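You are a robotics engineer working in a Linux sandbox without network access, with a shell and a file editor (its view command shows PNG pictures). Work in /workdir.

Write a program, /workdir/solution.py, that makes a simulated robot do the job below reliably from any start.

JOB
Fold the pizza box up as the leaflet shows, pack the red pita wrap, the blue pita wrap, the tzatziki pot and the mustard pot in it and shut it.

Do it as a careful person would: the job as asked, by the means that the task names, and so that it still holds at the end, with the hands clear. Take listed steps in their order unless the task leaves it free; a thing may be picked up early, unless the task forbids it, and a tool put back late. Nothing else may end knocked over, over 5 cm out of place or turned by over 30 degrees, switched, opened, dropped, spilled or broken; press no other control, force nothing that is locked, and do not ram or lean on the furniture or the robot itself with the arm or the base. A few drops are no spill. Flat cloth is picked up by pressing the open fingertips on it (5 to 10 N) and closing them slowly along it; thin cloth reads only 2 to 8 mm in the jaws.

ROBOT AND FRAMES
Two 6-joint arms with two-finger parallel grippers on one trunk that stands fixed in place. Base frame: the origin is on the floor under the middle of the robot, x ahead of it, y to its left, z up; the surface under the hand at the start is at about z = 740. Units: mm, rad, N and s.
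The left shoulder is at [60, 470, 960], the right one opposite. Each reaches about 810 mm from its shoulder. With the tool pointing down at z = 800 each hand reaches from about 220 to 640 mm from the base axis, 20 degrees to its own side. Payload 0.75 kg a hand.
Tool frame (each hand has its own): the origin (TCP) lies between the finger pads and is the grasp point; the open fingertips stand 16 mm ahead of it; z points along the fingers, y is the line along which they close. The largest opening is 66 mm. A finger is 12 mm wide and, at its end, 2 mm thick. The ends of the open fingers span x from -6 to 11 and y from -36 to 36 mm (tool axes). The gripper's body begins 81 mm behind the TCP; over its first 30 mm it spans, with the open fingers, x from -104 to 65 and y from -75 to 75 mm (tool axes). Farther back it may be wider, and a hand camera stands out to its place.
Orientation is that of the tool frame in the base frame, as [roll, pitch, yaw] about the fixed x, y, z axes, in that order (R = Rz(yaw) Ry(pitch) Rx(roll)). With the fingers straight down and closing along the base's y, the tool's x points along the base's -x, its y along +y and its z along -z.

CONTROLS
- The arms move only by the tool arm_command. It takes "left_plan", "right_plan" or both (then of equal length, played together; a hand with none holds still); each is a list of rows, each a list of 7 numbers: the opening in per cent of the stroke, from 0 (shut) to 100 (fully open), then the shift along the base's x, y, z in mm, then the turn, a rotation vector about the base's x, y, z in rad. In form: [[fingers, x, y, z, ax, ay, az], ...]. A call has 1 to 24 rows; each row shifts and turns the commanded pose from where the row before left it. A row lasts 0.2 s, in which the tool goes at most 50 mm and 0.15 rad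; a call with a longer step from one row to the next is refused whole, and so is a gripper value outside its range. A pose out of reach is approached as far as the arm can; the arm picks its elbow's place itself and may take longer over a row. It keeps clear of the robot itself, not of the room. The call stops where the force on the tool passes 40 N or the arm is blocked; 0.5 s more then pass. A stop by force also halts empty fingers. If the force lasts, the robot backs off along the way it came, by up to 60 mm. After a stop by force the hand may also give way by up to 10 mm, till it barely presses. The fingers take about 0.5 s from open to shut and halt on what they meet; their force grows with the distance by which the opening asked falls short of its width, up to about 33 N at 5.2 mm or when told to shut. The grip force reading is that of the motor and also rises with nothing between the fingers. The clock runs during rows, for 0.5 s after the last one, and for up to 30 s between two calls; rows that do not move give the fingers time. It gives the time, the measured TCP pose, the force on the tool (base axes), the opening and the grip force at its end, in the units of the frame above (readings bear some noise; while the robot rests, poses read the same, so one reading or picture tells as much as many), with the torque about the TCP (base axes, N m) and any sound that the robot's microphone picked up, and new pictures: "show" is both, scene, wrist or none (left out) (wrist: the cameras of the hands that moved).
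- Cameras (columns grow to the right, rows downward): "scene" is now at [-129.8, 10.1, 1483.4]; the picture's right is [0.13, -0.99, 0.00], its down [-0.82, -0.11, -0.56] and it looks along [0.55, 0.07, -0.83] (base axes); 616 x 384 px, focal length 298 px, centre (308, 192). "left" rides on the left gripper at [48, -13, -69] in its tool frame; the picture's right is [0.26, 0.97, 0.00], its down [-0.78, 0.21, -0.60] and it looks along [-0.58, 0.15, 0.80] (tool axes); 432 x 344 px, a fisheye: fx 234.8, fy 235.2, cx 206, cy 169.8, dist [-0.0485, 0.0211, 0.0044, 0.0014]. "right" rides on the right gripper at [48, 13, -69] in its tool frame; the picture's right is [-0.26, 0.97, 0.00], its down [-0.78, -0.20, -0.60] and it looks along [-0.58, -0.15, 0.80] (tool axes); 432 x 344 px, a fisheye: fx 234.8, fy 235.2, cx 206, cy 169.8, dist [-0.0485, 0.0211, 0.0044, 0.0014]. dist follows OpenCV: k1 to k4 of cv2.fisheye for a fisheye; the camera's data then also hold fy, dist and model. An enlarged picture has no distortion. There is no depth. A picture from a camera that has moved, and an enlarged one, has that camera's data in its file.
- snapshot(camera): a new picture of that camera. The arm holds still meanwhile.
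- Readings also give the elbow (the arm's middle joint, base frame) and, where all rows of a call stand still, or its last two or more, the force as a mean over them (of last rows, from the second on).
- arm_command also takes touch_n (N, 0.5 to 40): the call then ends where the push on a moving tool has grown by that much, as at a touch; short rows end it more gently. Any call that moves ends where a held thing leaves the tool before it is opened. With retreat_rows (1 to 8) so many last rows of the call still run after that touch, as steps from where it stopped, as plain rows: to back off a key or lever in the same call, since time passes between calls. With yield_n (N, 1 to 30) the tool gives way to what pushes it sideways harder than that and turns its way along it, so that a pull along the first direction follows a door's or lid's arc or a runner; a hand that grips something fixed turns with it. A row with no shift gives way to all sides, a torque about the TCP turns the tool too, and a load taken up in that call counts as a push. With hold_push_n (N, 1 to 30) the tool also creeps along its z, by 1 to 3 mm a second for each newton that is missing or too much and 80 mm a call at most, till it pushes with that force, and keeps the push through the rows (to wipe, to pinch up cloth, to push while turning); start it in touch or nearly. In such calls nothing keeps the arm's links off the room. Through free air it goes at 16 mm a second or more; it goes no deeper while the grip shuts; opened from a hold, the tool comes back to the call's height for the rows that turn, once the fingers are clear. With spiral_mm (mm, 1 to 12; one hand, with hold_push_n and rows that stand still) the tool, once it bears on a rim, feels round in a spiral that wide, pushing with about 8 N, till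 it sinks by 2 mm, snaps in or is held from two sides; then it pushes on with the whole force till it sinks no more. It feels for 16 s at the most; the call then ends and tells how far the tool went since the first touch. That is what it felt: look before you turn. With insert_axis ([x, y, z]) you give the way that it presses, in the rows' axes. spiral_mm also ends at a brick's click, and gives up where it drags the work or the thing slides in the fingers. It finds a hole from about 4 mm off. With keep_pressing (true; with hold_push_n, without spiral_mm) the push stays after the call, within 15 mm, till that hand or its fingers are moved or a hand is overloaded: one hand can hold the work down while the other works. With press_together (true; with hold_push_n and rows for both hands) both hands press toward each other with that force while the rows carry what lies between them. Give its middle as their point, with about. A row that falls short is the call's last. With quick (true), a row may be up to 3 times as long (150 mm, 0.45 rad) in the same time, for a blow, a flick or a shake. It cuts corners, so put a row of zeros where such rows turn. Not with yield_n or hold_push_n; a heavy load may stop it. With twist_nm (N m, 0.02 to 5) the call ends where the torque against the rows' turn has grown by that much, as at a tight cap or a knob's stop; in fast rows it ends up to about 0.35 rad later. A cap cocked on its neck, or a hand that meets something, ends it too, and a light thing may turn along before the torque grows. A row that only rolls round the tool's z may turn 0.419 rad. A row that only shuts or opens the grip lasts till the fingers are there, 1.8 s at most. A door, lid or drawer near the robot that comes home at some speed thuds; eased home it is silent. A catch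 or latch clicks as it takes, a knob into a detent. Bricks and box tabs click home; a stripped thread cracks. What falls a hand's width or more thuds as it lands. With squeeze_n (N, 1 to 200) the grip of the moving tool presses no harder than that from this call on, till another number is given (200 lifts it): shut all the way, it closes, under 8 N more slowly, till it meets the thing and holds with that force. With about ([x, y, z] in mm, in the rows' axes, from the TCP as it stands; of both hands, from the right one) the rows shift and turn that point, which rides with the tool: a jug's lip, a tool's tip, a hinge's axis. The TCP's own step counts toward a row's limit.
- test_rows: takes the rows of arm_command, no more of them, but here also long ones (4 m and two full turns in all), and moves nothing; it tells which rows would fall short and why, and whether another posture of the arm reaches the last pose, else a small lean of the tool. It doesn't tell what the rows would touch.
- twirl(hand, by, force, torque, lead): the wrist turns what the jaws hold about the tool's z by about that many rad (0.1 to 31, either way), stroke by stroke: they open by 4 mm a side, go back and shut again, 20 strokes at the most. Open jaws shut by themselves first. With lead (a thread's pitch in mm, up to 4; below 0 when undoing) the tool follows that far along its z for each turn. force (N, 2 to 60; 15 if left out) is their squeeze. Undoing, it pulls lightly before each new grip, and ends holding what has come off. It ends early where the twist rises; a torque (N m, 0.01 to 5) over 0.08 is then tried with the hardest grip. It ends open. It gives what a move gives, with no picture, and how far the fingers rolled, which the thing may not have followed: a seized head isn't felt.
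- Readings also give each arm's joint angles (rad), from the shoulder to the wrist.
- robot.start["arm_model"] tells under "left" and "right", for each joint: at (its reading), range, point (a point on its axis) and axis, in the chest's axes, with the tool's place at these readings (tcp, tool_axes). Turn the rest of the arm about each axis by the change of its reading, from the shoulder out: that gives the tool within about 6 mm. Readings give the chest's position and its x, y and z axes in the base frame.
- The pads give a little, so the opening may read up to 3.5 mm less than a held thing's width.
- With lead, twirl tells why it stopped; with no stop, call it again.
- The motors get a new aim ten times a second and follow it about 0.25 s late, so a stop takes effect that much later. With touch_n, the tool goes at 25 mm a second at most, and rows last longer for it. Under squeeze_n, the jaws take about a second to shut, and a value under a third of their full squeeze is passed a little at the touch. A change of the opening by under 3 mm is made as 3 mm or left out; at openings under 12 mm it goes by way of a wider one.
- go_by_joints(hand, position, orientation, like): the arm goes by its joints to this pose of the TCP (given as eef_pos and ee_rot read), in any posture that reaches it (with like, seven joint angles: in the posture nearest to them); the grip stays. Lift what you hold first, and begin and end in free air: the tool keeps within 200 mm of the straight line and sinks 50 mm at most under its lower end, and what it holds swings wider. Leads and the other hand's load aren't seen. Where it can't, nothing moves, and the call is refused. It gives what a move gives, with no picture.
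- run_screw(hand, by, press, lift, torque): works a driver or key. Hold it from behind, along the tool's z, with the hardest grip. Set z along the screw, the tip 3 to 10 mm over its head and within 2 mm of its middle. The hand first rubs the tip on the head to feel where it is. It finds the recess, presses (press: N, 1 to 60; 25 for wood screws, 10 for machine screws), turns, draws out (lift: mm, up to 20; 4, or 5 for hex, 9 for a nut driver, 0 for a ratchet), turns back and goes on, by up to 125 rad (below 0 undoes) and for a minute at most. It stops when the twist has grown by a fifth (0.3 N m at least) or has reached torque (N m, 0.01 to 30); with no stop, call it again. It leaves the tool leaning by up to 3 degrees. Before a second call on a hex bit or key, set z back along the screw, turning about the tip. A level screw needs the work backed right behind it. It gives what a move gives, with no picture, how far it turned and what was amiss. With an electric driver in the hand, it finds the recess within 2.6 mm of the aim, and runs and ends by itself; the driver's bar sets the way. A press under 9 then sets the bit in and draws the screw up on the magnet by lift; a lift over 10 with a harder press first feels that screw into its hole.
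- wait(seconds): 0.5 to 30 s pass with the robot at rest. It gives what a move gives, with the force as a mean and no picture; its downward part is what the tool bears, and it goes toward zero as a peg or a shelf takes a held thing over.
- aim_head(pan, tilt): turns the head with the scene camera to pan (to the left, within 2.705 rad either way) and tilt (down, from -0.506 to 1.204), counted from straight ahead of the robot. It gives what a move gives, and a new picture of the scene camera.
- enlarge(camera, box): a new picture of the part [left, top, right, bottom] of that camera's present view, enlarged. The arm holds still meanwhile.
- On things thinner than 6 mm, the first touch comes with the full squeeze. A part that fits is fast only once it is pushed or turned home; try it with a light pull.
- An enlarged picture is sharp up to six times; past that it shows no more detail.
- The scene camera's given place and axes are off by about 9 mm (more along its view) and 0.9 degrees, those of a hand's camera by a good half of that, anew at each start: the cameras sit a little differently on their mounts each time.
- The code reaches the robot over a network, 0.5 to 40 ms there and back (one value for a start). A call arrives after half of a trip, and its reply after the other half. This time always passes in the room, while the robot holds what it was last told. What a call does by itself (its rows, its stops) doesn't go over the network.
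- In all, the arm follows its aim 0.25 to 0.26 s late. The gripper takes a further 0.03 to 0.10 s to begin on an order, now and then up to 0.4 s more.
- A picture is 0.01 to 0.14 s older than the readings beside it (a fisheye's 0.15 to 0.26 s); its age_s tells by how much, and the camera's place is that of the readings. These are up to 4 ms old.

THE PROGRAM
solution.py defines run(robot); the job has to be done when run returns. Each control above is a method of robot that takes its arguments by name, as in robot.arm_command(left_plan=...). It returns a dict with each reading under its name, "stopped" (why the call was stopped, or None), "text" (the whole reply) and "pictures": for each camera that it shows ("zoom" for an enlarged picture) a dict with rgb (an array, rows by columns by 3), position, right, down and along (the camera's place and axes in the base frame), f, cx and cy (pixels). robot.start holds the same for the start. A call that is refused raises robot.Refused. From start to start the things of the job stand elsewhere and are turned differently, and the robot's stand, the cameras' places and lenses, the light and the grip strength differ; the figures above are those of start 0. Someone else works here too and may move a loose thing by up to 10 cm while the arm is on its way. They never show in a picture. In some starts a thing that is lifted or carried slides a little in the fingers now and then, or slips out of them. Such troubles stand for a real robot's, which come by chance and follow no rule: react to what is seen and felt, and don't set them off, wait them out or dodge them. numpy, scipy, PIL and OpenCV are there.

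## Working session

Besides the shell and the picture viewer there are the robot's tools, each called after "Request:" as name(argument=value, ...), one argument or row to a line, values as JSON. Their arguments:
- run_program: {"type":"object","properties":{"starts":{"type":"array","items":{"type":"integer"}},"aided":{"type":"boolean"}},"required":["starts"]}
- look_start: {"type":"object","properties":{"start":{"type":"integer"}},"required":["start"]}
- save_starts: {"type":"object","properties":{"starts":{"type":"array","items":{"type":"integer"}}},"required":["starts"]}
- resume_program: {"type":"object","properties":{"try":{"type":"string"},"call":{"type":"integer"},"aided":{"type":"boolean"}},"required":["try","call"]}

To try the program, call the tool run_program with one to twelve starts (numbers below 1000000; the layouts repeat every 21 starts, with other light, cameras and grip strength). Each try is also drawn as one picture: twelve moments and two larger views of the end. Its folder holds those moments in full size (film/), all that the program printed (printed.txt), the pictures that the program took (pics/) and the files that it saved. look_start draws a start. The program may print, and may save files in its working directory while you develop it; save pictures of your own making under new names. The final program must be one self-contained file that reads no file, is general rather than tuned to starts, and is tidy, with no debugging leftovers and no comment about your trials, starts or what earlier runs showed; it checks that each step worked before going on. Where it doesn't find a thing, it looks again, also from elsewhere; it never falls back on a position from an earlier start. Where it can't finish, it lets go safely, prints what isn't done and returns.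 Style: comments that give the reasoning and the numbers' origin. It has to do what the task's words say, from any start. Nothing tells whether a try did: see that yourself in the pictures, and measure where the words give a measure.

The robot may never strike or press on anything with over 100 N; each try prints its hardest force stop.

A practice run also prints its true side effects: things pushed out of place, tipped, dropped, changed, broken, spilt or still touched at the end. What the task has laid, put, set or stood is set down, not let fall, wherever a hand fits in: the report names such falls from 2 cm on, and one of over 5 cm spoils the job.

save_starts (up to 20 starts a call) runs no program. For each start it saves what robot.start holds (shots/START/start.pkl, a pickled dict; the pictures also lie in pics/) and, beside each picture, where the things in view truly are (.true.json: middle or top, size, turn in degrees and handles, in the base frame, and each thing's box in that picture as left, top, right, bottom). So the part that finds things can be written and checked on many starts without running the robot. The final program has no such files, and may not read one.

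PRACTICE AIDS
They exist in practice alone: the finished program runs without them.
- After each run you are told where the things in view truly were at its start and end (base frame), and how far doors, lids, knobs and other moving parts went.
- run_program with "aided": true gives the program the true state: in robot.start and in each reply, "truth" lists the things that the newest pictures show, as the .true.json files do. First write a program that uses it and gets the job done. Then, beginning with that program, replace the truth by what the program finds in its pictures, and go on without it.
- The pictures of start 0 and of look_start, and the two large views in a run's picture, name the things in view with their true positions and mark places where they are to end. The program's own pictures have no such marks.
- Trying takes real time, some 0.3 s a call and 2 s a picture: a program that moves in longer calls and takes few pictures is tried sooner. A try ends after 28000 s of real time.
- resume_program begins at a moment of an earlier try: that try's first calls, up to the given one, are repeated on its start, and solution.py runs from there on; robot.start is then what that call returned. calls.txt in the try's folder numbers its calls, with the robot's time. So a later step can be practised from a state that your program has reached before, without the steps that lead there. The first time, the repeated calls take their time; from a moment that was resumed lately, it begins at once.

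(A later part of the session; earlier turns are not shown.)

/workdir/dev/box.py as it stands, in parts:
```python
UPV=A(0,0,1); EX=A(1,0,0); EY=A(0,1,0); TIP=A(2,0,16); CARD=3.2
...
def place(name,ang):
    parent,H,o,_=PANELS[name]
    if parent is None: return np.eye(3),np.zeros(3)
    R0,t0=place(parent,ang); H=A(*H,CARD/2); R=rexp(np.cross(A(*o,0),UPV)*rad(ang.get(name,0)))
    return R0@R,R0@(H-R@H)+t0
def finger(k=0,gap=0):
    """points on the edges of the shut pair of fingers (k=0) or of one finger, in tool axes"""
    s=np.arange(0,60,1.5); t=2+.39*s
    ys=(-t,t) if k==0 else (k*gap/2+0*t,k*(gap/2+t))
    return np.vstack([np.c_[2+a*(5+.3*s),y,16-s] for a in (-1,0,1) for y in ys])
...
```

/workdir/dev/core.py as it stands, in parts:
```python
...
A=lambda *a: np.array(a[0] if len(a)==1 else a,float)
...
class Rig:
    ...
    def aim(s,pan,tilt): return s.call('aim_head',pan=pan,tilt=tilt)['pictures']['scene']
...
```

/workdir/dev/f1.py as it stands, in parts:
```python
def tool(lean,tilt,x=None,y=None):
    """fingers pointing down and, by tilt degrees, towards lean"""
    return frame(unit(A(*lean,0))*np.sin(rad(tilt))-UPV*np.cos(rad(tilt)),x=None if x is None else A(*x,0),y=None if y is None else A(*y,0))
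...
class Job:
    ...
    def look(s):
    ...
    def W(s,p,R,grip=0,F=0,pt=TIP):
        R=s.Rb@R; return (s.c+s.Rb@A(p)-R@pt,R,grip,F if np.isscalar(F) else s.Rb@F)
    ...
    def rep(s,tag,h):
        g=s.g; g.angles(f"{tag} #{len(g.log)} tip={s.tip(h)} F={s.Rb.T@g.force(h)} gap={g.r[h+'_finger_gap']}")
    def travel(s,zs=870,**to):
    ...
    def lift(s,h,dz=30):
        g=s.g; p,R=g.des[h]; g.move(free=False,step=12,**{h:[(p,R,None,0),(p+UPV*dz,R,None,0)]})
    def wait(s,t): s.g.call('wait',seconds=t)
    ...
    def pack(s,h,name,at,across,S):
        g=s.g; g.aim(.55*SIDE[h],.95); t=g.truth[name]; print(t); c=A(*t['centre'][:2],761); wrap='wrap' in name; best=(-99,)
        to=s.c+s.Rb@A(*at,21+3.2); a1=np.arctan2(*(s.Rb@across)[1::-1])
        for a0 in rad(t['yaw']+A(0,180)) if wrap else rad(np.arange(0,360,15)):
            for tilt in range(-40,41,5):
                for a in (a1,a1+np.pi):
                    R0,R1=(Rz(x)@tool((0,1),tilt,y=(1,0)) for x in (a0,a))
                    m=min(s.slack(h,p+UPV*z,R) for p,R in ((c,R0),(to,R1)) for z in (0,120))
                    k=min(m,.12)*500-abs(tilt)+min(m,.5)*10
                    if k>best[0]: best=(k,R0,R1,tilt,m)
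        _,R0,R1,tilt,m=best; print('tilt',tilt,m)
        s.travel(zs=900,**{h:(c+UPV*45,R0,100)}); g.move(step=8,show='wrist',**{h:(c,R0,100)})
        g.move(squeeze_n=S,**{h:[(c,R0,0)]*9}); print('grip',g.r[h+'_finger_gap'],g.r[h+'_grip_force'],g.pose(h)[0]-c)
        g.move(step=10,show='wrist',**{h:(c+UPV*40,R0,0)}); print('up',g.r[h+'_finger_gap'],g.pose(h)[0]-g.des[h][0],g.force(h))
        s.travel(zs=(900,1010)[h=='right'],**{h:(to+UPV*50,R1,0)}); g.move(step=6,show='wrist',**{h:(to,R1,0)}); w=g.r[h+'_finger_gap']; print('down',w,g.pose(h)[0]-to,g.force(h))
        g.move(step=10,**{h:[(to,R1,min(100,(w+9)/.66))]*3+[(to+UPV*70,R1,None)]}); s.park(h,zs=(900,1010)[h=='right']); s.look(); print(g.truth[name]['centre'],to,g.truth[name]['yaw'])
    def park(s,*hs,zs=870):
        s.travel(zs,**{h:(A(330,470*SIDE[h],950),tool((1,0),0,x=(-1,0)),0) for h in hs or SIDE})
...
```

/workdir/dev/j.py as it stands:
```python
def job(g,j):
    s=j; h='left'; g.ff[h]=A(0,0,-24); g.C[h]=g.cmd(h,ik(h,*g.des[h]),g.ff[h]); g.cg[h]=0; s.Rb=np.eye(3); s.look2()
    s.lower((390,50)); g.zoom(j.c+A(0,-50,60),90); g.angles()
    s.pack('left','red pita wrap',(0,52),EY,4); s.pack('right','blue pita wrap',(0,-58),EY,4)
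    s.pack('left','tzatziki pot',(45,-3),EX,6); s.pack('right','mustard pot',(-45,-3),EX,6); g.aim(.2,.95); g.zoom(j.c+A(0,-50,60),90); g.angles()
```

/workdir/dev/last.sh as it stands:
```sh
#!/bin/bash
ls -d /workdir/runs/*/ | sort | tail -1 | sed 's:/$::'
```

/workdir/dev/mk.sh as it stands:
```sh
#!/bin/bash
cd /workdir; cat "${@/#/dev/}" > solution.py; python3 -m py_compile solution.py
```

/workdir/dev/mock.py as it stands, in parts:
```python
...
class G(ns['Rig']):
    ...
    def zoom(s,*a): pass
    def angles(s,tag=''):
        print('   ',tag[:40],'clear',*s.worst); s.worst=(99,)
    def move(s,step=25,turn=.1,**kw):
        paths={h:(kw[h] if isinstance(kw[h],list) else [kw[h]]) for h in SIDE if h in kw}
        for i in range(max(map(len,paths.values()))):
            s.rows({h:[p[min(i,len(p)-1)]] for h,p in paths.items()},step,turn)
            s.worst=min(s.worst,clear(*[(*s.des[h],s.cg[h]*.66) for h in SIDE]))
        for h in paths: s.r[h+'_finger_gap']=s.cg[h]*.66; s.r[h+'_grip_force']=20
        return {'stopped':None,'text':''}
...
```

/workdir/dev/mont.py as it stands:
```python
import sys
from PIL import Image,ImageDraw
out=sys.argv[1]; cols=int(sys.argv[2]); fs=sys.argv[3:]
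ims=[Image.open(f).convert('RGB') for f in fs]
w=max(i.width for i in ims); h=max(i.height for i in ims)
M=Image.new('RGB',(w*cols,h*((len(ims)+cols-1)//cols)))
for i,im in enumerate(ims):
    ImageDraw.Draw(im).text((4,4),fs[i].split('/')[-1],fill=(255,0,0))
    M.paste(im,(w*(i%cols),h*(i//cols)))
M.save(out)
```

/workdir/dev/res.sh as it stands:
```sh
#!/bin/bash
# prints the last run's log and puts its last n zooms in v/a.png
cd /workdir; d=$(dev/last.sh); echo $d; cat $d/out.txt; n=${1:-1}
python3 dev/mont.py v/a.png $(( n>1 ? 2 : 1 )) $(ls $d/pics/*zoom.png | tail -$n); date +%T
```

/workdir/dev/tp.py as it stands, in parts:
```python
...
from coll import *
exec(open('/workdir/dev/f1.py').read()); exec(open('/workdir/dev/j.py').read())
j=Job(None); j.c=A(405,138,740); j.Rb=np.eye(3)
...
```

```bash
cd /workdir; cat runs/058_start4/out.txt; tail -60 runs/058_start4/calls.txt | cut -c1-150; cat dev/coll.py dev/mock.py; ls runs/058_start4 runs/058_start4/film
```

```text
let #4 tip=[  9.4  16.9 229.1] F=[ 0.3 -0.7 -2.9] gap=0.0 | Bwall=35 Fwall=89 Iwall=91 LBear=87 Lside=90 lid=-1 RBear=86 RLwing=92 Rside=90 Wtop=88 | box ([437.0, 140.0, 741.0], 167.0, 0)
round #8 tip=[  5.7  -1.4 184. ] F=[ 2.8 -3.3  0. ] gap=49.9 | Bwall=35 Fwall=89 Iwall=91 LBear=87 LLwing=84 Lside=90 lid=-1 RBear=86 Rside=90 Wtop=88 | box ([437.0, 140.0, 741.0], 167.0, 0)
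grip #9 tip=[  6.    0.1 183.4] F=[-0.2 -1.1 -0.2] gap=0.0 | Bwall=35 Fwall=89 Iwall=91 LBear=87 LLwing=84 Lside=90 lid=-1 RBear=86 Rside=90 Wtop=88 | box ([437.0, 140.0, 741.0], 167.0, 0)
down #10 tip=[  6.2 102.   24.2] F=[ 0.7 -0.2  1.8] gap=0.0 | Bwall=35 Fwall=89 Iwall=91 LBear=87 Lside=90 lid=-1 Lflap=102 RBear=86 Rside=90 Wtop=88 | box ([437.0, 140.0, 741.0], 167.0, 0)
moved #11 tip=[  5.1 104.6  22.8] F=[-2.9  4.3  2.3] gap=0.0 | Bwall=34 Fwall=89 Iwall=91 LBear=87 Lside=90 Lflap=102 RBear=86 RLwing=92 Rside=90 Wtop=88 | box ([402.0, 31.0, 742.0], -175.0, 0)
 | Fwall=89 Iwall=91 LLwing=84 lid=-1 Lflap=102 RBear=86 RLwing=92 Wtop=88 | box ([404.0, 14.0, 741.0], -174.0, 0)
{'name': 'red pita wrap', 'centre': [511.0, 491.0, 757.0], 'size': [44.0, 136.0, 34.0], 'yaw': 43.0, 'tilt': 0, 'foot_top_z': [740.0, 774.0], 't': 876.1}
tilt 0 0.2893201213043744
grip 39.0 2.4 [-1.5  0.6 -2.5]
up 39.0 [-2.4 -0.1 -3.8] [-0.2  0.5 -4.8]
down 39.0 [-1.3  0.3 -1.3] [ 1.1 -1.1  0.4]
[398.0, 66.0, 760.0] [398.4  65.7 764.2] 96.0
{'name': 'blue pita wrap', 'centre': [507.0, -371.0, 757.0], 'size': [44.0, 136.0, 34.0], 'yaw': -161.0, 'tilt': 0, 'foot_top_z': [740.0, 774.0], 't': 907.0}
tilt 0 0.13007608809499288
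   travel [-1.1  0.2 -5.7] [-3.3  0.9 -1.9]
grip 39.2 2.6 [ 1.8  0.3 -0.8]
up 39.2 [ 1.   0.2 -1.1] [-0.6 -0.3 -4.9]
366 770.5 s arm_command
367 771.8 s arm_command
368 777.2 s arm_command
369 784.7 s wait
370 786.8 s arm_command
371 788.6 s arm_command
372 788.6 s enlarge
373 791.7 s arm_command
374 793.0 s arm_command
375 798.4 s arm_command
376 805.9 s wait
377 808.1 s arm_command
378 809.8 s arm_command
379 809.8 s enlarge
380 815.2 s arm_command
381 816.1 s arm_command
382 817.5 s arm_command
383 822.8 s arm_command
384 823.8 s arm_command
385 831.3 s wait
386 834.1 s arm_command
387 835.8 s arm_command
388 839.2 s arm_command
389 840.5 s arm_command
390 840.6 s enlarge
391 840.6 s snapshot
392 840.6 s enlarge
393 846.0 s arm_command
394 847.8 s arm_command
395 847.8 s enlarge
396 852.4 s arm_command
397 853.7 s arm_command
398 855.6 s arm_command
399 859.6 s arm_command
400 863.8 s arm_command
401 866.7 s arm_command
402 869.7 s arm_command
403 873.4 s arm_command
404 874.8 s arm_command
405 874.8 s enlarge
406 874.9 s enlarge
407 876.1 s aim_head
408 879.3 s arm_command
409 880.6 s arm_command
410 882.4 s arm_command
411 886.5 s arm_command
412 887.9 s arm_command
413 893.0 s arm_command
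414 894.4 s arm_command
415 896.7 s arm_command
416 899.5 s arm_command
417 903.9 s arm_command
418 905.2 s arm_command
419 905.2 s enlarge
420 907.0 s aim_head
421 911.6 s arm_command
422 912.9 s arm_command
423 914.6 s arm_command
424 918.6 s arm_command
425 920.0 s arm_command
from core import *
from scipy.spatial import cKDTree, ConvexHull
def hexa(lo,hi):   # two rectangles (x0,x1,y0,y1,z)
    return A([[x,y,r[4]] for r in (lo,hi) for x in r[:2] for y in r[2:4]])
def pieces(h,gap):
    g=gap/2; P={}
    for s in (1,-1):
        P['finger%+d'%s]=hexa((-3,7,s*g,s*(g+2),16),(-25,25,s*(g+2),s*(g+28),-50))
        P['carr%+d'%s]=hexa((-25,25,s*(g+2),s*(g+28),-50),(-25,25,s*(g+2),s*(g+28),-70))
    P['bar']=hexa((-30,30,-75,75,-66),(-30,30,-75,75,-100))
    P['d405']=hexa((-112,-65,-25,25,-90),(-112,-65,-25,25,-138)); P['neck']=hexa((-70,-20,-15,15,-105),(-70,-20,-15,15,-128))
    y=-14*SIDE[h]; P['cam']=hexa((30,65,y-11,y+11,-66),(30,65,y-11,y+11,-92))
    P['wrist']=hexa((-32,32,-32,32,-100),(-32,32,-32,32,-230))
    return P
def surf(V,d=6):
    V=V.reshape(2,2,2,3); n=[max(2,int(np.linalg.norm(np.diff(V,axis=a),axis=-1).max()/d)+2) for a in range(3)]
    u,v,w=np.meshgrid(*[np.linspace(0,1,k) for k in n],indexing='ij'); m=(u%1==0)|(v%1==0)|(w%1==0); u,v,w=u[m],v[m],w[m]
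    return sum(V[i,j,k]*((u if i else 1-u)*(v if j else 1-v)*(w if k else 1-w))[:,None] for i in (0,1) for j in (0,1) for k in (0,1))
_c={}
def handpts(h,gap):
    k=(h,round(gap))
    if k not in _c:
        P={n:surf(V) for n,V in pieces(h,k[1]).items()}; _c[k]=(np.vstack(list(P.values())),np.concatenate([[n]*len(v) for n,v in P.items()]))
    return _c[k]
def armpts(h,p,R,gap):
    P,N=handpts(h,gap); P=P@R.T+p; q=ik(h,p,R)
    if q is None: return P,N
    _,_,_,(p0,p1,p2)=fk(h,q,True); z=unit(p2-p1); F=frame(z,x=[.01,.02,1])
    V=surf(hexa((-32,32,-32,32,-20),(-32,32,-32,32,320)),10)@F.T+p1
    return np.vstack([P,V]),np.r_[N,['fore']*len(V)]
def clear(L,R):
    a,na=armpts('left',*L); b,nb=armpts('right',*R); d,j=cKDTree(b).query(a); i=d.argmin()
    return round(d[i],1),na[i],nb[j[i]]
def reach(h,p,R):
    q=ik(h,p,R)
    return None if q is None else deg(np.minimum(q-QLO,QHI-q)).min().round()
"""dry run of solution.py on a perfect fake robot: reach and hand-to-hand clearance"""
import sys; sys.path.insert(0,'/workdir/dev')
from coll import *
import types
src=open('/workdir/solution.py').read(); ns={'__name__':'core'}; exec(src,ns)
class G(ns['Rig']):
    def __init__(s):
        s.r={'time_s':0}; s.log=[]; s.truth={}; s.play={h:np.zeros(6) for h in SIDE}; s.ff={h:np.zeros(3) for h in SIDE}; s.cg={h:0 for h in SIDE}; s.off={h:np.zeros(6) for h in SIDE}
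        s.des={h:(A(330,470*SIDE[h],950),frame([0,0,-1],x=[-1,0,0])) for h in SIDE}; s.C=dict(s.des); s.worst=(99,)
    def pose(s,h): return s.des[h]
    def force(s,h): return s.ff[h]
    def call(s,*a,**k): return {'stopped':None,'text':''}
    def zoom(s,*a): pass
    def angles(s,tag=''):
        print('   ',tag[:40],'clear',*s.worst); s.worst=(99,)
    def move(s,step=25,turn=.1,**kw):
        paths={h:(kw[h] if isinstance(kw[h],list) else [kw[h]]) for h in SIDE if h in kw}
        for i in range(max(map(len,paths.values()))):
            s.rows({h:[p[min(i,len(p)-1)]] for h,p in paths.items()},step,turn)
            s.worst=min(s.worst,clear(*[(*s.des[h],s.cg[h]*.66) for h in SIDE]))
        for h in paths: s.r[h+'_finger_gap']=s.cg[h]*.66; s.r[h+'_grip_force']=20
        return {'stopped':None,'text':''}
g=G(); j=ns['Job'](g)
def look(): j.c=A(405,138,740); j.Rb=np.eye(3)
j.look=j.look2=look; j.pry=lambda *a,**k:True
ns['job'](g,j); g.angles('end')
runs/058_start4:
calls.txt
film
film.png
log.pkl
out.txt
pics
printed.txt
solution.py

runs/058_start4/film:
00_494s.png
01_520s.png
02_580s.png
03_611s.png
04_645s.png
05_680s.png
06_758s.png
07_798s.png
08_841s.png
09_841s.png
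10_907s.png
11_920s.png
```

View /workdir/v/leaf.png

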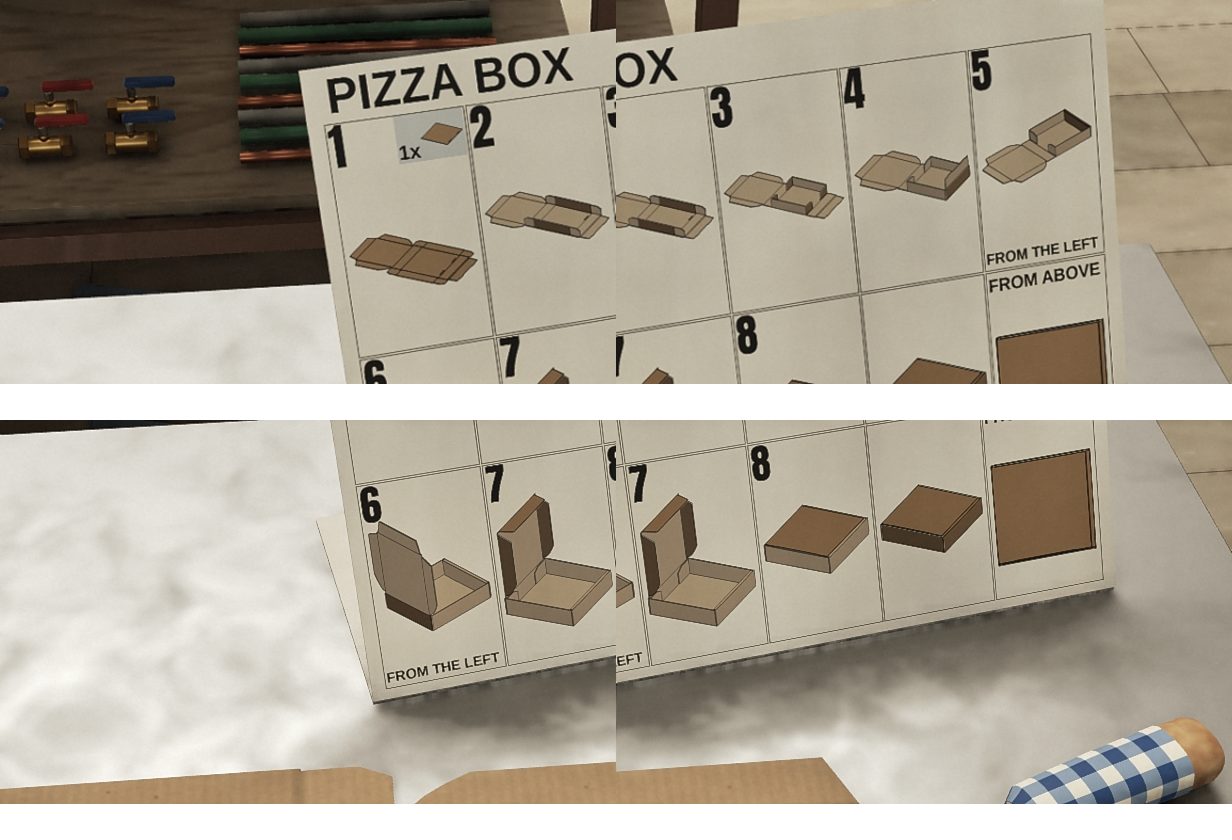

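View /workdir/runs/058_start4/film.png

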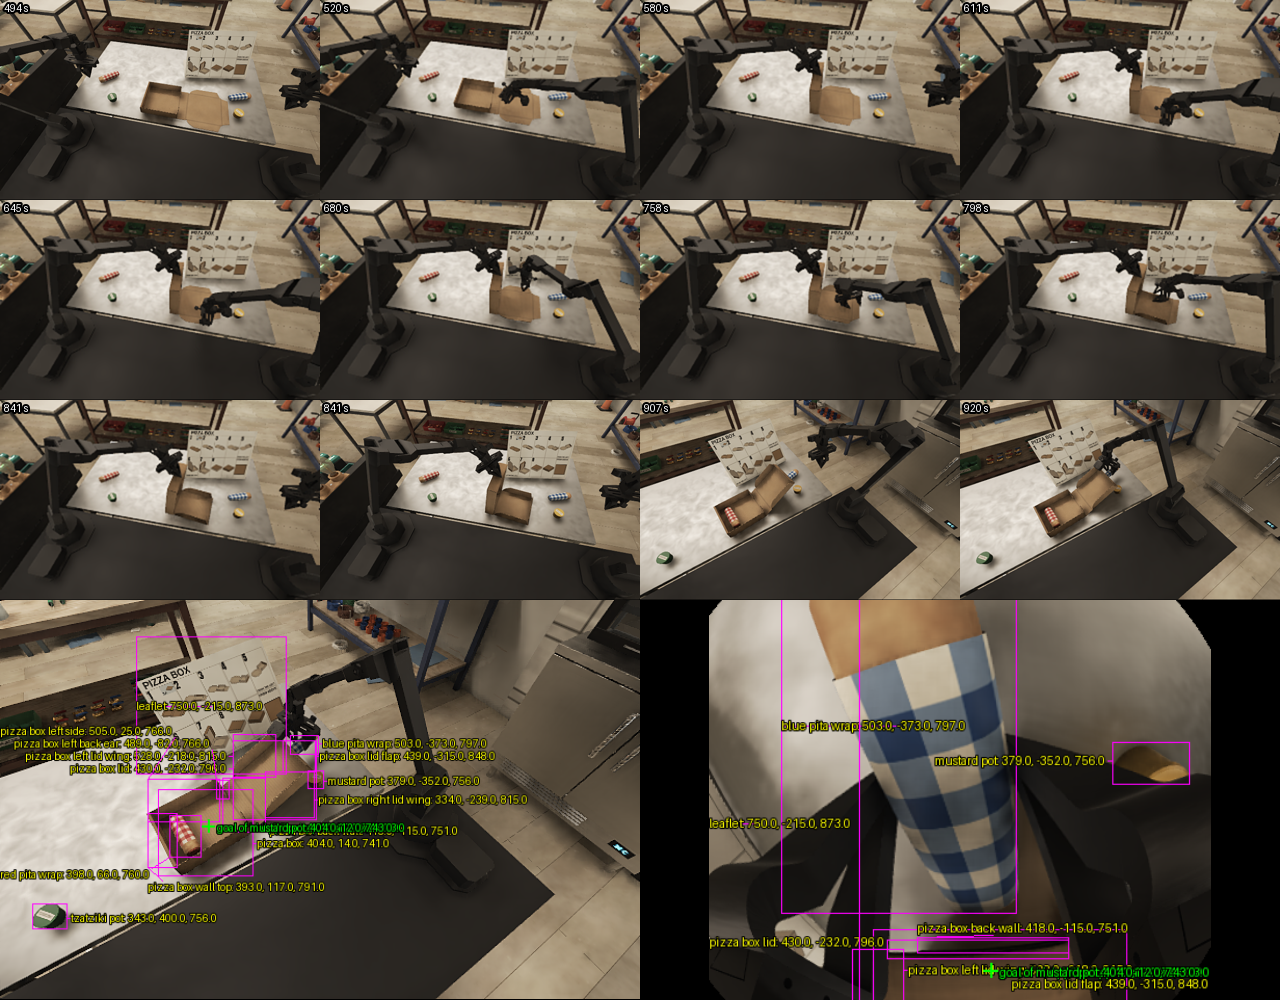

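```bash
cd /workdir; python3 - <<'E'
import re
s=open('dev/f1.py').read()
s=s.replace("s.travel(zs=(900,1010)[h=='right'],**{h:(to+UPV*50,R1,0)})","s.travel(zs=(880,930)[h=='right'],**{h:(to+UPV*50,R1,0)})").replace("s.park(h,zs=(900,1010)[h=='right'])","s.park(h,zs=(880,930)[h=='right'])")
s=s.replace("    def park(s,","""    def wall(s,gap,back=0):
        R=tool((1,0),0,y=(0,1)); return s.W(A(0,103.2,44)-R[:,2]*back,R,gap/.66,pt=np.zeros(3))
    def close(s,b0):
        g=s.g; h='right'; R=tool((.3,.95),45,x=(-.3,-.95))
        s.travel(left=s.wall(30,30)); g.move(step=6,left=s.wall(30)); g.move(squeeze_n=20,left=[s.wall(0)]*6); s.rep('grip','left')
        def P(t,F=0,off=0):
            ang={'back wall':min(t,90),'lid':max(0,t-90)}; Rp,p=place('lid',ang); pts=(finger()-TIP)@R.T
            tip=Rp@A(0,-360+np.interp(t,(60,100),(12,22)),0)+p; f=(pts+tip-p)@Rp; m=f[:,1]>-361
            return s.W(tip-Rp[:,2]*(f[m,2].max()+off),R,0,Rp[:,2]*F)
        p=P(b0,0,12); p0=(p[0]+s.Rb@A(0,-40,0),*p[1:]); s.travel(zs=900,right=p0); g.move(step=8,show='wrist',right=p); s.rep('under',h)
        for a,b in ((b0,60),(60,90),(90,120)):
            g.move(step=10,show='wrist',right=[P(t,1) for t in np.linspace(a,b,8)[1:]]); s.rep('lid',h); s.g.zoom(s.c+A(0,-50,100),90)
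        g.move(squeeze_n=200,left=[s.wall(30)]*3); g.move(step=10,left=[s.wall(30,40)]); s.park('left')
        for a,b in ((120,145),(145,162),(162,172),(172,180)):
            g.move(step=5,show='wrist',right=[P(t,2) for t in np.linspace(a,b,6)[1:]]); s.rep('lid',h); s.g.zoom(s.c+A(0,0,60),70); g.angles()
        for F in (6,12):
            g.move(show='wrist',right=[P(180,F)]*3); s.rep('press',h)
        s.wait(7); g.move(step=3,show='wrist',right=[P(180,0),P(170),P(160)]); s.rep('off',h); s.lift(h,100); s.park(h,zs=950)
        for i in range(3): s.g.zoom(s.c+A(0,0,60),70); g.angles(); s.wait(20)
    def park(s,""")
open('dev/f1.py','w').write(s)
open('dev/j.py','w').write('''def job(g,j):
    s=j; s.look()
    s.pack('right','blue pita wrap',(0,-58),EY,4)
    s.pack('left','tzatziki pot',(45,-3),EX,6); s.pack('right','mustard pot',(-45,-3),EX,6); g.aim(.2,.95); g.zoom(j.c+A(0,-50,60),90); g.angles(); s.look()
    s.close(22)
''')
E
dev/mk.sh core.py box.py f1.py j.py; cat > /tmp/m.py <<'E'
import re
src=open('/workdir/dev/mock.py').read().replace("A(405,138,740)","A(404,14,740)").replace("ns['job'](g,j)","j.look(); j.close(22)")
exec(src)
E
python3 /tmp/m.py
```

```text
    grip #0 tip=[ -2.  103.2  28. ] F=[0. 0. clear 99
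    under #0 tip=[   0.  -343.4   60. ] F=[0 clear 99
    lid #0 tip=[   0.  -234.7  206.4] F=[0.  clear 99
    lid #0 tip=[   0.  -112.1  235.6] F=[0.  clear 99
    lid #0 tip=[  0.  -18.1 210.3] F=[ 0.    clear 79.7 bar finger+1
    lid #0 tip=[  0.   41.2 157.7] F=[ 0.    clear 42.4 bar finger+1
     clear 99
    lid #0 tip=[  0.   65.7 111. ] F=[ 0.    clear 99
     clear 99
    lid #0 tip=[ 0.  73.5 80.8] F=[ 0.   0.3 clear 99
     clear 99
    lid #0 tip=[ 0.  75.9 55.8] F=[ 0.  0. - clear 99
     clear 99
    press #0 tip=[ 0.  75.9 55.8] F=[ 0.  0. clear 99
    press #0 tip=[ 0.  75.9 55.8] F=[  0.    clear 99
    off #0 tip=[  0.   63.5 116.8] F=[0. 0.  clear 99
     clear 99
     clear 99
     clear 99
    end clear 99
```

Request:
resume_program(
  try="058_start4",
  call=419,
  aided=true,
)

```text
start 4: the program ran to its end; ended at 1148 s after 85 calls; force stops 0; side effects: none; picture: runs/059_start4/film.png
truly, at the start (base frame, mm): pizza box middle [421.0, 130.0, 741.0], turned 180.0 degrees; red pita wrap middle [511.0, 491.0, 757.0], turned 43.0 degrees; pizza box inside top [421.0, 128.0, 743.0], turned 180.0 degrees; blue pita wrap middle [507.0, -371.0, 757.0], turned -161.0 degrees; tzatziki pot middle [343.0, 400.0, 756.0], turned -138.0 degrees; mustard pot middle [379.0, -352.0, 756.0], turned -132.0 degrees; pizza box right back ear middle [294.0, 0.0, 741.0], turned to 0.0 degrees (shut 90.0, open 0.0); pizza box back wall middle [420.0, -2.0, 741.0], turned to -0.0 degrees (shut 90.0, open 0.0); pizza box right lid wing middle [303.0, -130.0, 741.0], turned to 0.0 degrees (shut 90.0, open 0.0); pizza box lid middle [419.0, -128.0, 741.0], turned to 0.0 degrees (shut 90.0, open 0.0); pizza box right side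 middle [295.0, 130.0, 741.0], turned to 0.0 degrees (shut 90.0, open 0.0); pizza box left back ear middle [546.0, -2.0, 741.0], turned to 0.0 degrees (shut 90.0, open 0.0); pizza box left lid wing middle [536.0, -132.0, 741.0], turned to 0.0 degrees (shut 90.0, open 0.0); pizza box right front ear middle [296.0, 263.0, 741.0], turned to -0.0 degrees (shut 90.0, open 0.0); pizza box lid flap middle [418.0, -249.0, 741.0], turned to 0.0 degrees (shut 90.0, open 0.0); pizza box front wall middle [422.0, 261.0, 741.0], turned to -0.0 degrees (shut 90.0, open 0.0)
truly, at the end (base frame, mm): pizza box middle [403.0, 31.0, 741.0], turned -174.0 degrees; red pita wrap middle [397.0, 83.0, 760.0], turned 96.0 degrees; pizza box inside top [403.0, 29.0, 743.0], turned -174.0 degrees; blue pita wrap middle [399.0, -33.0, 760.0], turned 101.0 degrees; tzatziki pot middle [450.0, 32.0, 759.0], turned -132.0 degrees; light bulb middle [200.0, 720.0, 1060.0], turned 90.0 degrees; light bulb middle [120.0, 720.0, 1060.0], turned 90.0 degrees; pizza box wall top middle [392.0, 134.0, 791.0], turned to 87.1 degrees (shut 90.0, open 0.0); pizza box front wall middle [391.0, 137.0, 766.0], turned to 89.4 degrees (shut 90.0, open 0.0); pizza box inner wall middle [392.0, 130.0, 767.0], turned to 92.0 degrees (shut 90.0, open 0.0); pizza box lid flap middle [393.0, 122.0, 763.0], turned to 101.8 degrees (shut 90.0, open 0.0); pizza box right back ear middle [340.0, -79.0, 766.0], turned to 90.0 degrees (shut 90.0, open 0.0); pizza box back wall middle [414.0, -75.0, 766.0], turned to 90.5 degrees (shut 90.0, open 0.0)
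truly, parts that move: pizza box right back ear turns from 90 (shut) to 0 (open) degrees: 0 at the start, 0 to 90 on the way, 90 at the end; pizza box back wall turns from 90 (shut) to 0 (open) degrees: -0 at the start, -0 to 91 on the way, 90.5 at the end; pizza box right lid wing turns from 90 (shut) to 0 (open) degrees: 0 at the start, 0 to 91.9 on the way, 91.7 at the end; pizza box lid turns from 90 (shut) to 0 (open) degrees: 0 at the start, -3.6 to 91.6 on the way, 91.6 at the end; pizza box right side turns from 90 (shut) to 0 (open) degrees: 0 at the start, 0 to 89.8 on the way, 89.4 at the end; pizza box left back ear turns from 90 (shut) to 0 (open) degrees: 0 at the start, 0 to 101.2 on the way, 90 at the end; pizza box left lid wing turns from 90 (shut) to 0 (open) degrees: 0 at the start, 0 to 87.9 on the way, 87.9 at the end; pizza box right front ear turns from 90 (shut) to 0 (open) degrees: -0 at the start, -0 to 89.6 on the way, 89.6 at the end
```

```bash
cd /workdir; dev/res.sh 6 | cut -c1-260
```

```text
/workdir/runs/059_start4
{'name': 'blue pita wrap', 'centre': [507.0, -371.0, 757.0], 'size': [44.0, 136.0, 34.0], 'yaw': -161.0, 'tilt': 0, 'foot_top_z': [740.0, 774.0], 't': 907.1}
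tilt 0 0.13007608809499288
grip 39.2 2.9 [-3.1  0.5 -2.7]
up 39.0 [-2.8  0.8 -3. ] [-0.4 -0.2 -4.8]
down 39.0 [-1.  -0.8 -0.4] [-0.7 -2.4  0.3]
[400.0, -45.0, 760.0] [410.2 -43.7 764.2] 96.0
{'name': 'tzatziki pot', 'centre': [343.0, 400.0, 756.0], 'size': [55.0, 55.0, 32.0], 'yaw': -138.0, 'tilt': 0, 'foot_top_z': [740.0, 772.0], 't': 940.9}
tilt -20 0.20373094116812582
grip 49.9 5.6 [-1.3  1.  -1.8]
up 49.9 [-0.8  1.  -1.9] [ 0.   0.1 -4.8]
down 49.9 [-0.4 -0.2 -1.1] [-0.1  0.8  1.1]
[451.0, 15.0, 759.0] [449.1  15.9 764.2] -132.0
{'name': 'mustard pot', 'centre': [379.0, -352.0, 756.0], 'size': [55.0, 55.0, 32.0], 'yaw': -132.0, 'tilt': 0, 'foot_top_z': [740.0, 772.0], 't': 971.7}
tilt -5 0.1488188682135016
grip 49.6 3.6 [-0.4 -0.2 -1.5]
up 49.4 [-2.4 -0.2 -2.3] [-1.1 -0.6 -4.3]
down 49.4 [-1.6  1.2  1. ] [2.  1.4 1.1]
[352.0, 7.0, 759.0] [359.6   6.2 764.2] 56.0
 | Fwall=89 Iwall=91 LLwing=84 lid=-3 Lflap=102 RFear=90 RLwing=92 Wtop=88 | box ([402.0, 30.0, 741.0], -174.0, 0)
grip #51 tip=[ -2.5 104.1  25.6] F=[ 0.8 -0.8  9. ] gap=8.6 | Bwall=18 Fwall=90 Iwall=92 LBear=87 Lside=90 Lflap=102 RBear=86 RFear=90 Rside=89 Wtop=88 | box ([402.0, 30.0, 741.0], -174.0, 0)
under #54 tip=[   3.1 -350.5   60.6] F=[ 3.7 -7.1 -1.8] gap=0.0 | Fwall=90 Iwall=92 LBear=87 LLwing=84 Lside=90 lid=-3 Lflap=102 RLwing=92 Rside=89 Wtop=88 | box ([403.0, 31.0, 741.0], -174.0, 0)
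lid #55 tip=[   0.5 -234.9  208.3] F=[ 0.5 -0.9 -3.4] gap=0.0 | Fwall=90 Iwall=92 LBear=87 LLwing=84 Lside=90 lid=3 Lflap=102 RLwing=92 Rside=89 Wtop=88 | box ([403.0, 31.0, 741.0], -174.0, 0)
lid #57 tip=[   0.3 -113.7  235.9] F=[-4.  -4.3 -0.4] gap=0.0 | Bwall=84 Fwall=90 Iwall=92 LLwing=84 Lside=90 lid=7 Lflap=102 RLwing=92 Rside=89 Wtop=88 | box ([403.0, 31.0, 741.0], -174.0, 0)
lid #59 tip=[  1.8 -21.1 211.4] F=[-3.7 -5.8  0. ] gap=0.0 | Bwall=90 Fwall=90 Iwall=92 LLwing=84 Lside=90 lid=28 Lflap=102 RLwing=92 Rside=89 Wtop=88 | box ([403.0, 31.0, 741.0], -174.0, 0)
lid #65 tip=[  0.6  39.4 157.4] F=[-4.  -5.9  2.3] gap=0.0 | Bwall=90 Fwall=89 Iwall=92 LLwing=88 Lside=90 lid=54 Lflap=102 RLwing=92 Rside=89 Wtop=87 | box ([403.0, 31.0, 741.0], -174.0, 0)
 | Bwall=90 Fwall=89 Iwall=92 LLwing=88 Lside=90 lid=54 Lflap=102 RLwing=92 Rside=89 Wtop=87 | box ([403.0, 31.0, 741.0], -174.0, 0)
lid #67 tip=[  0.   63.7 108.6] F=[-4.4 -4.8  3.2] gap=0.0 | Bwall=90 Fwall=89 Iwall=92 LLwing=88 Lside=90 lid=72 Lflap=102 RLwing=92 Rside=89 Wtop=87 | box ([403.0, 31.0, 741.0], -174.0, 0)
 | Bwall=90 Fwall=89 Iwall=92 LLwing=88 Lside=90 lid=72 Lflap=102 RLwing=92 Rside=89 Wtop=87 | box ([403.0, 31.0, 741.0], -174.0, 0)
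lid #69 tip=[ 0.3 70.6 78.3] F=[-4.7 -4.2  2.1] gap=0.0 | Bwall=90 Fwall=89 Iwall=92 LLwing=88 Lside=90 lid=82 Lflap=102 RLwing=92 Rside=89 Wtop=87 | box ([403.0, 31.0, 741.0], -174.0, 0)
 | Bwall=90 Fwall=89 Iwall=92 LLwing=88 Lside=90 lid=82 Lflap=102 RLwing=92 Rside=89 Wtop=87 | box ([403.0, 31.0, 741.0], -174.0, 0)
lid #71 tip=[ 0.9 73.  54.1] F=[-4.6 -5.2  3.7] gap=0.0 | Bwall=90 Fwall=89 Iwall=92 LLwing=88 Lside=90 lid=91 Lflap=102 RLwing=92 Rside=89 Wtop=87 | box ([403.0, 31.0, 741.0], -174.0, 0)
 | Bwall=90 Fwall=89 Iwall=92 LLwing=88 Lside=90 lid=91 Lflap=102 RLwing=92 Rside=89 Wtop=87 | box ([403.0, 31.0, 741.0], -174.0, 0)
press #73 tip=[ 1.2 72.1 52.2] F=[0.4 0.1 0.7] gap=0.0 | Bwall=90 Fwall=89 Iwall=92 LLwing=88 Lside=90 lid=91 Lflap=102 RLwing=92 Rside=89 Wtop=87 | box ([403.0, 31.0, 741.0], -174.0, 0)
press #74 tip=[-0.1 71.2 50.7] F=[1.5 1.8 5.5] gap=0.0 | Bwall=90 Fwall=89 Iwall=92 LLwing=88 Lside=90 lid=92 Lflap=102 RLwing=92 Rside=89 Wtop=87 | box ([403.0, 31.0, 741.0], -174.0, 0)
off #76 tip=[  2.2  63.8 118.5] F=[ 5.8  5.1 -1.9] gap=0.0 | Fwall=89 Iwall=92 LLwing=88 Lside=90 lid=92 Lflap=102 RFear=90 RLwing=92 Rside=89 Wtop=87 | box ([403.0, 31.0, 741.0], -174.0, 0)
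 | Bwall=90 Fwall=89 Iwall=92 Lflap=102 RBear=90 RFear=90 Wtop=87 | box ([403.0, 31.0, 741.0], -174.0, 0)
 | Bwall=90 Fwall=89 Iwall=92 Lflap=102 RBear=90 RFear=90 Wtop=87 | box ([403.0, 31.0, 741.0], -174.0, 0)
 | Bwall=90 Fwall=89 Iwall=92 Lflap=102 RBear=90 RFear=90 Wtop=87 | box ([403.0, 31.0, 741.0], -174.0, 0)
02:02:11
```

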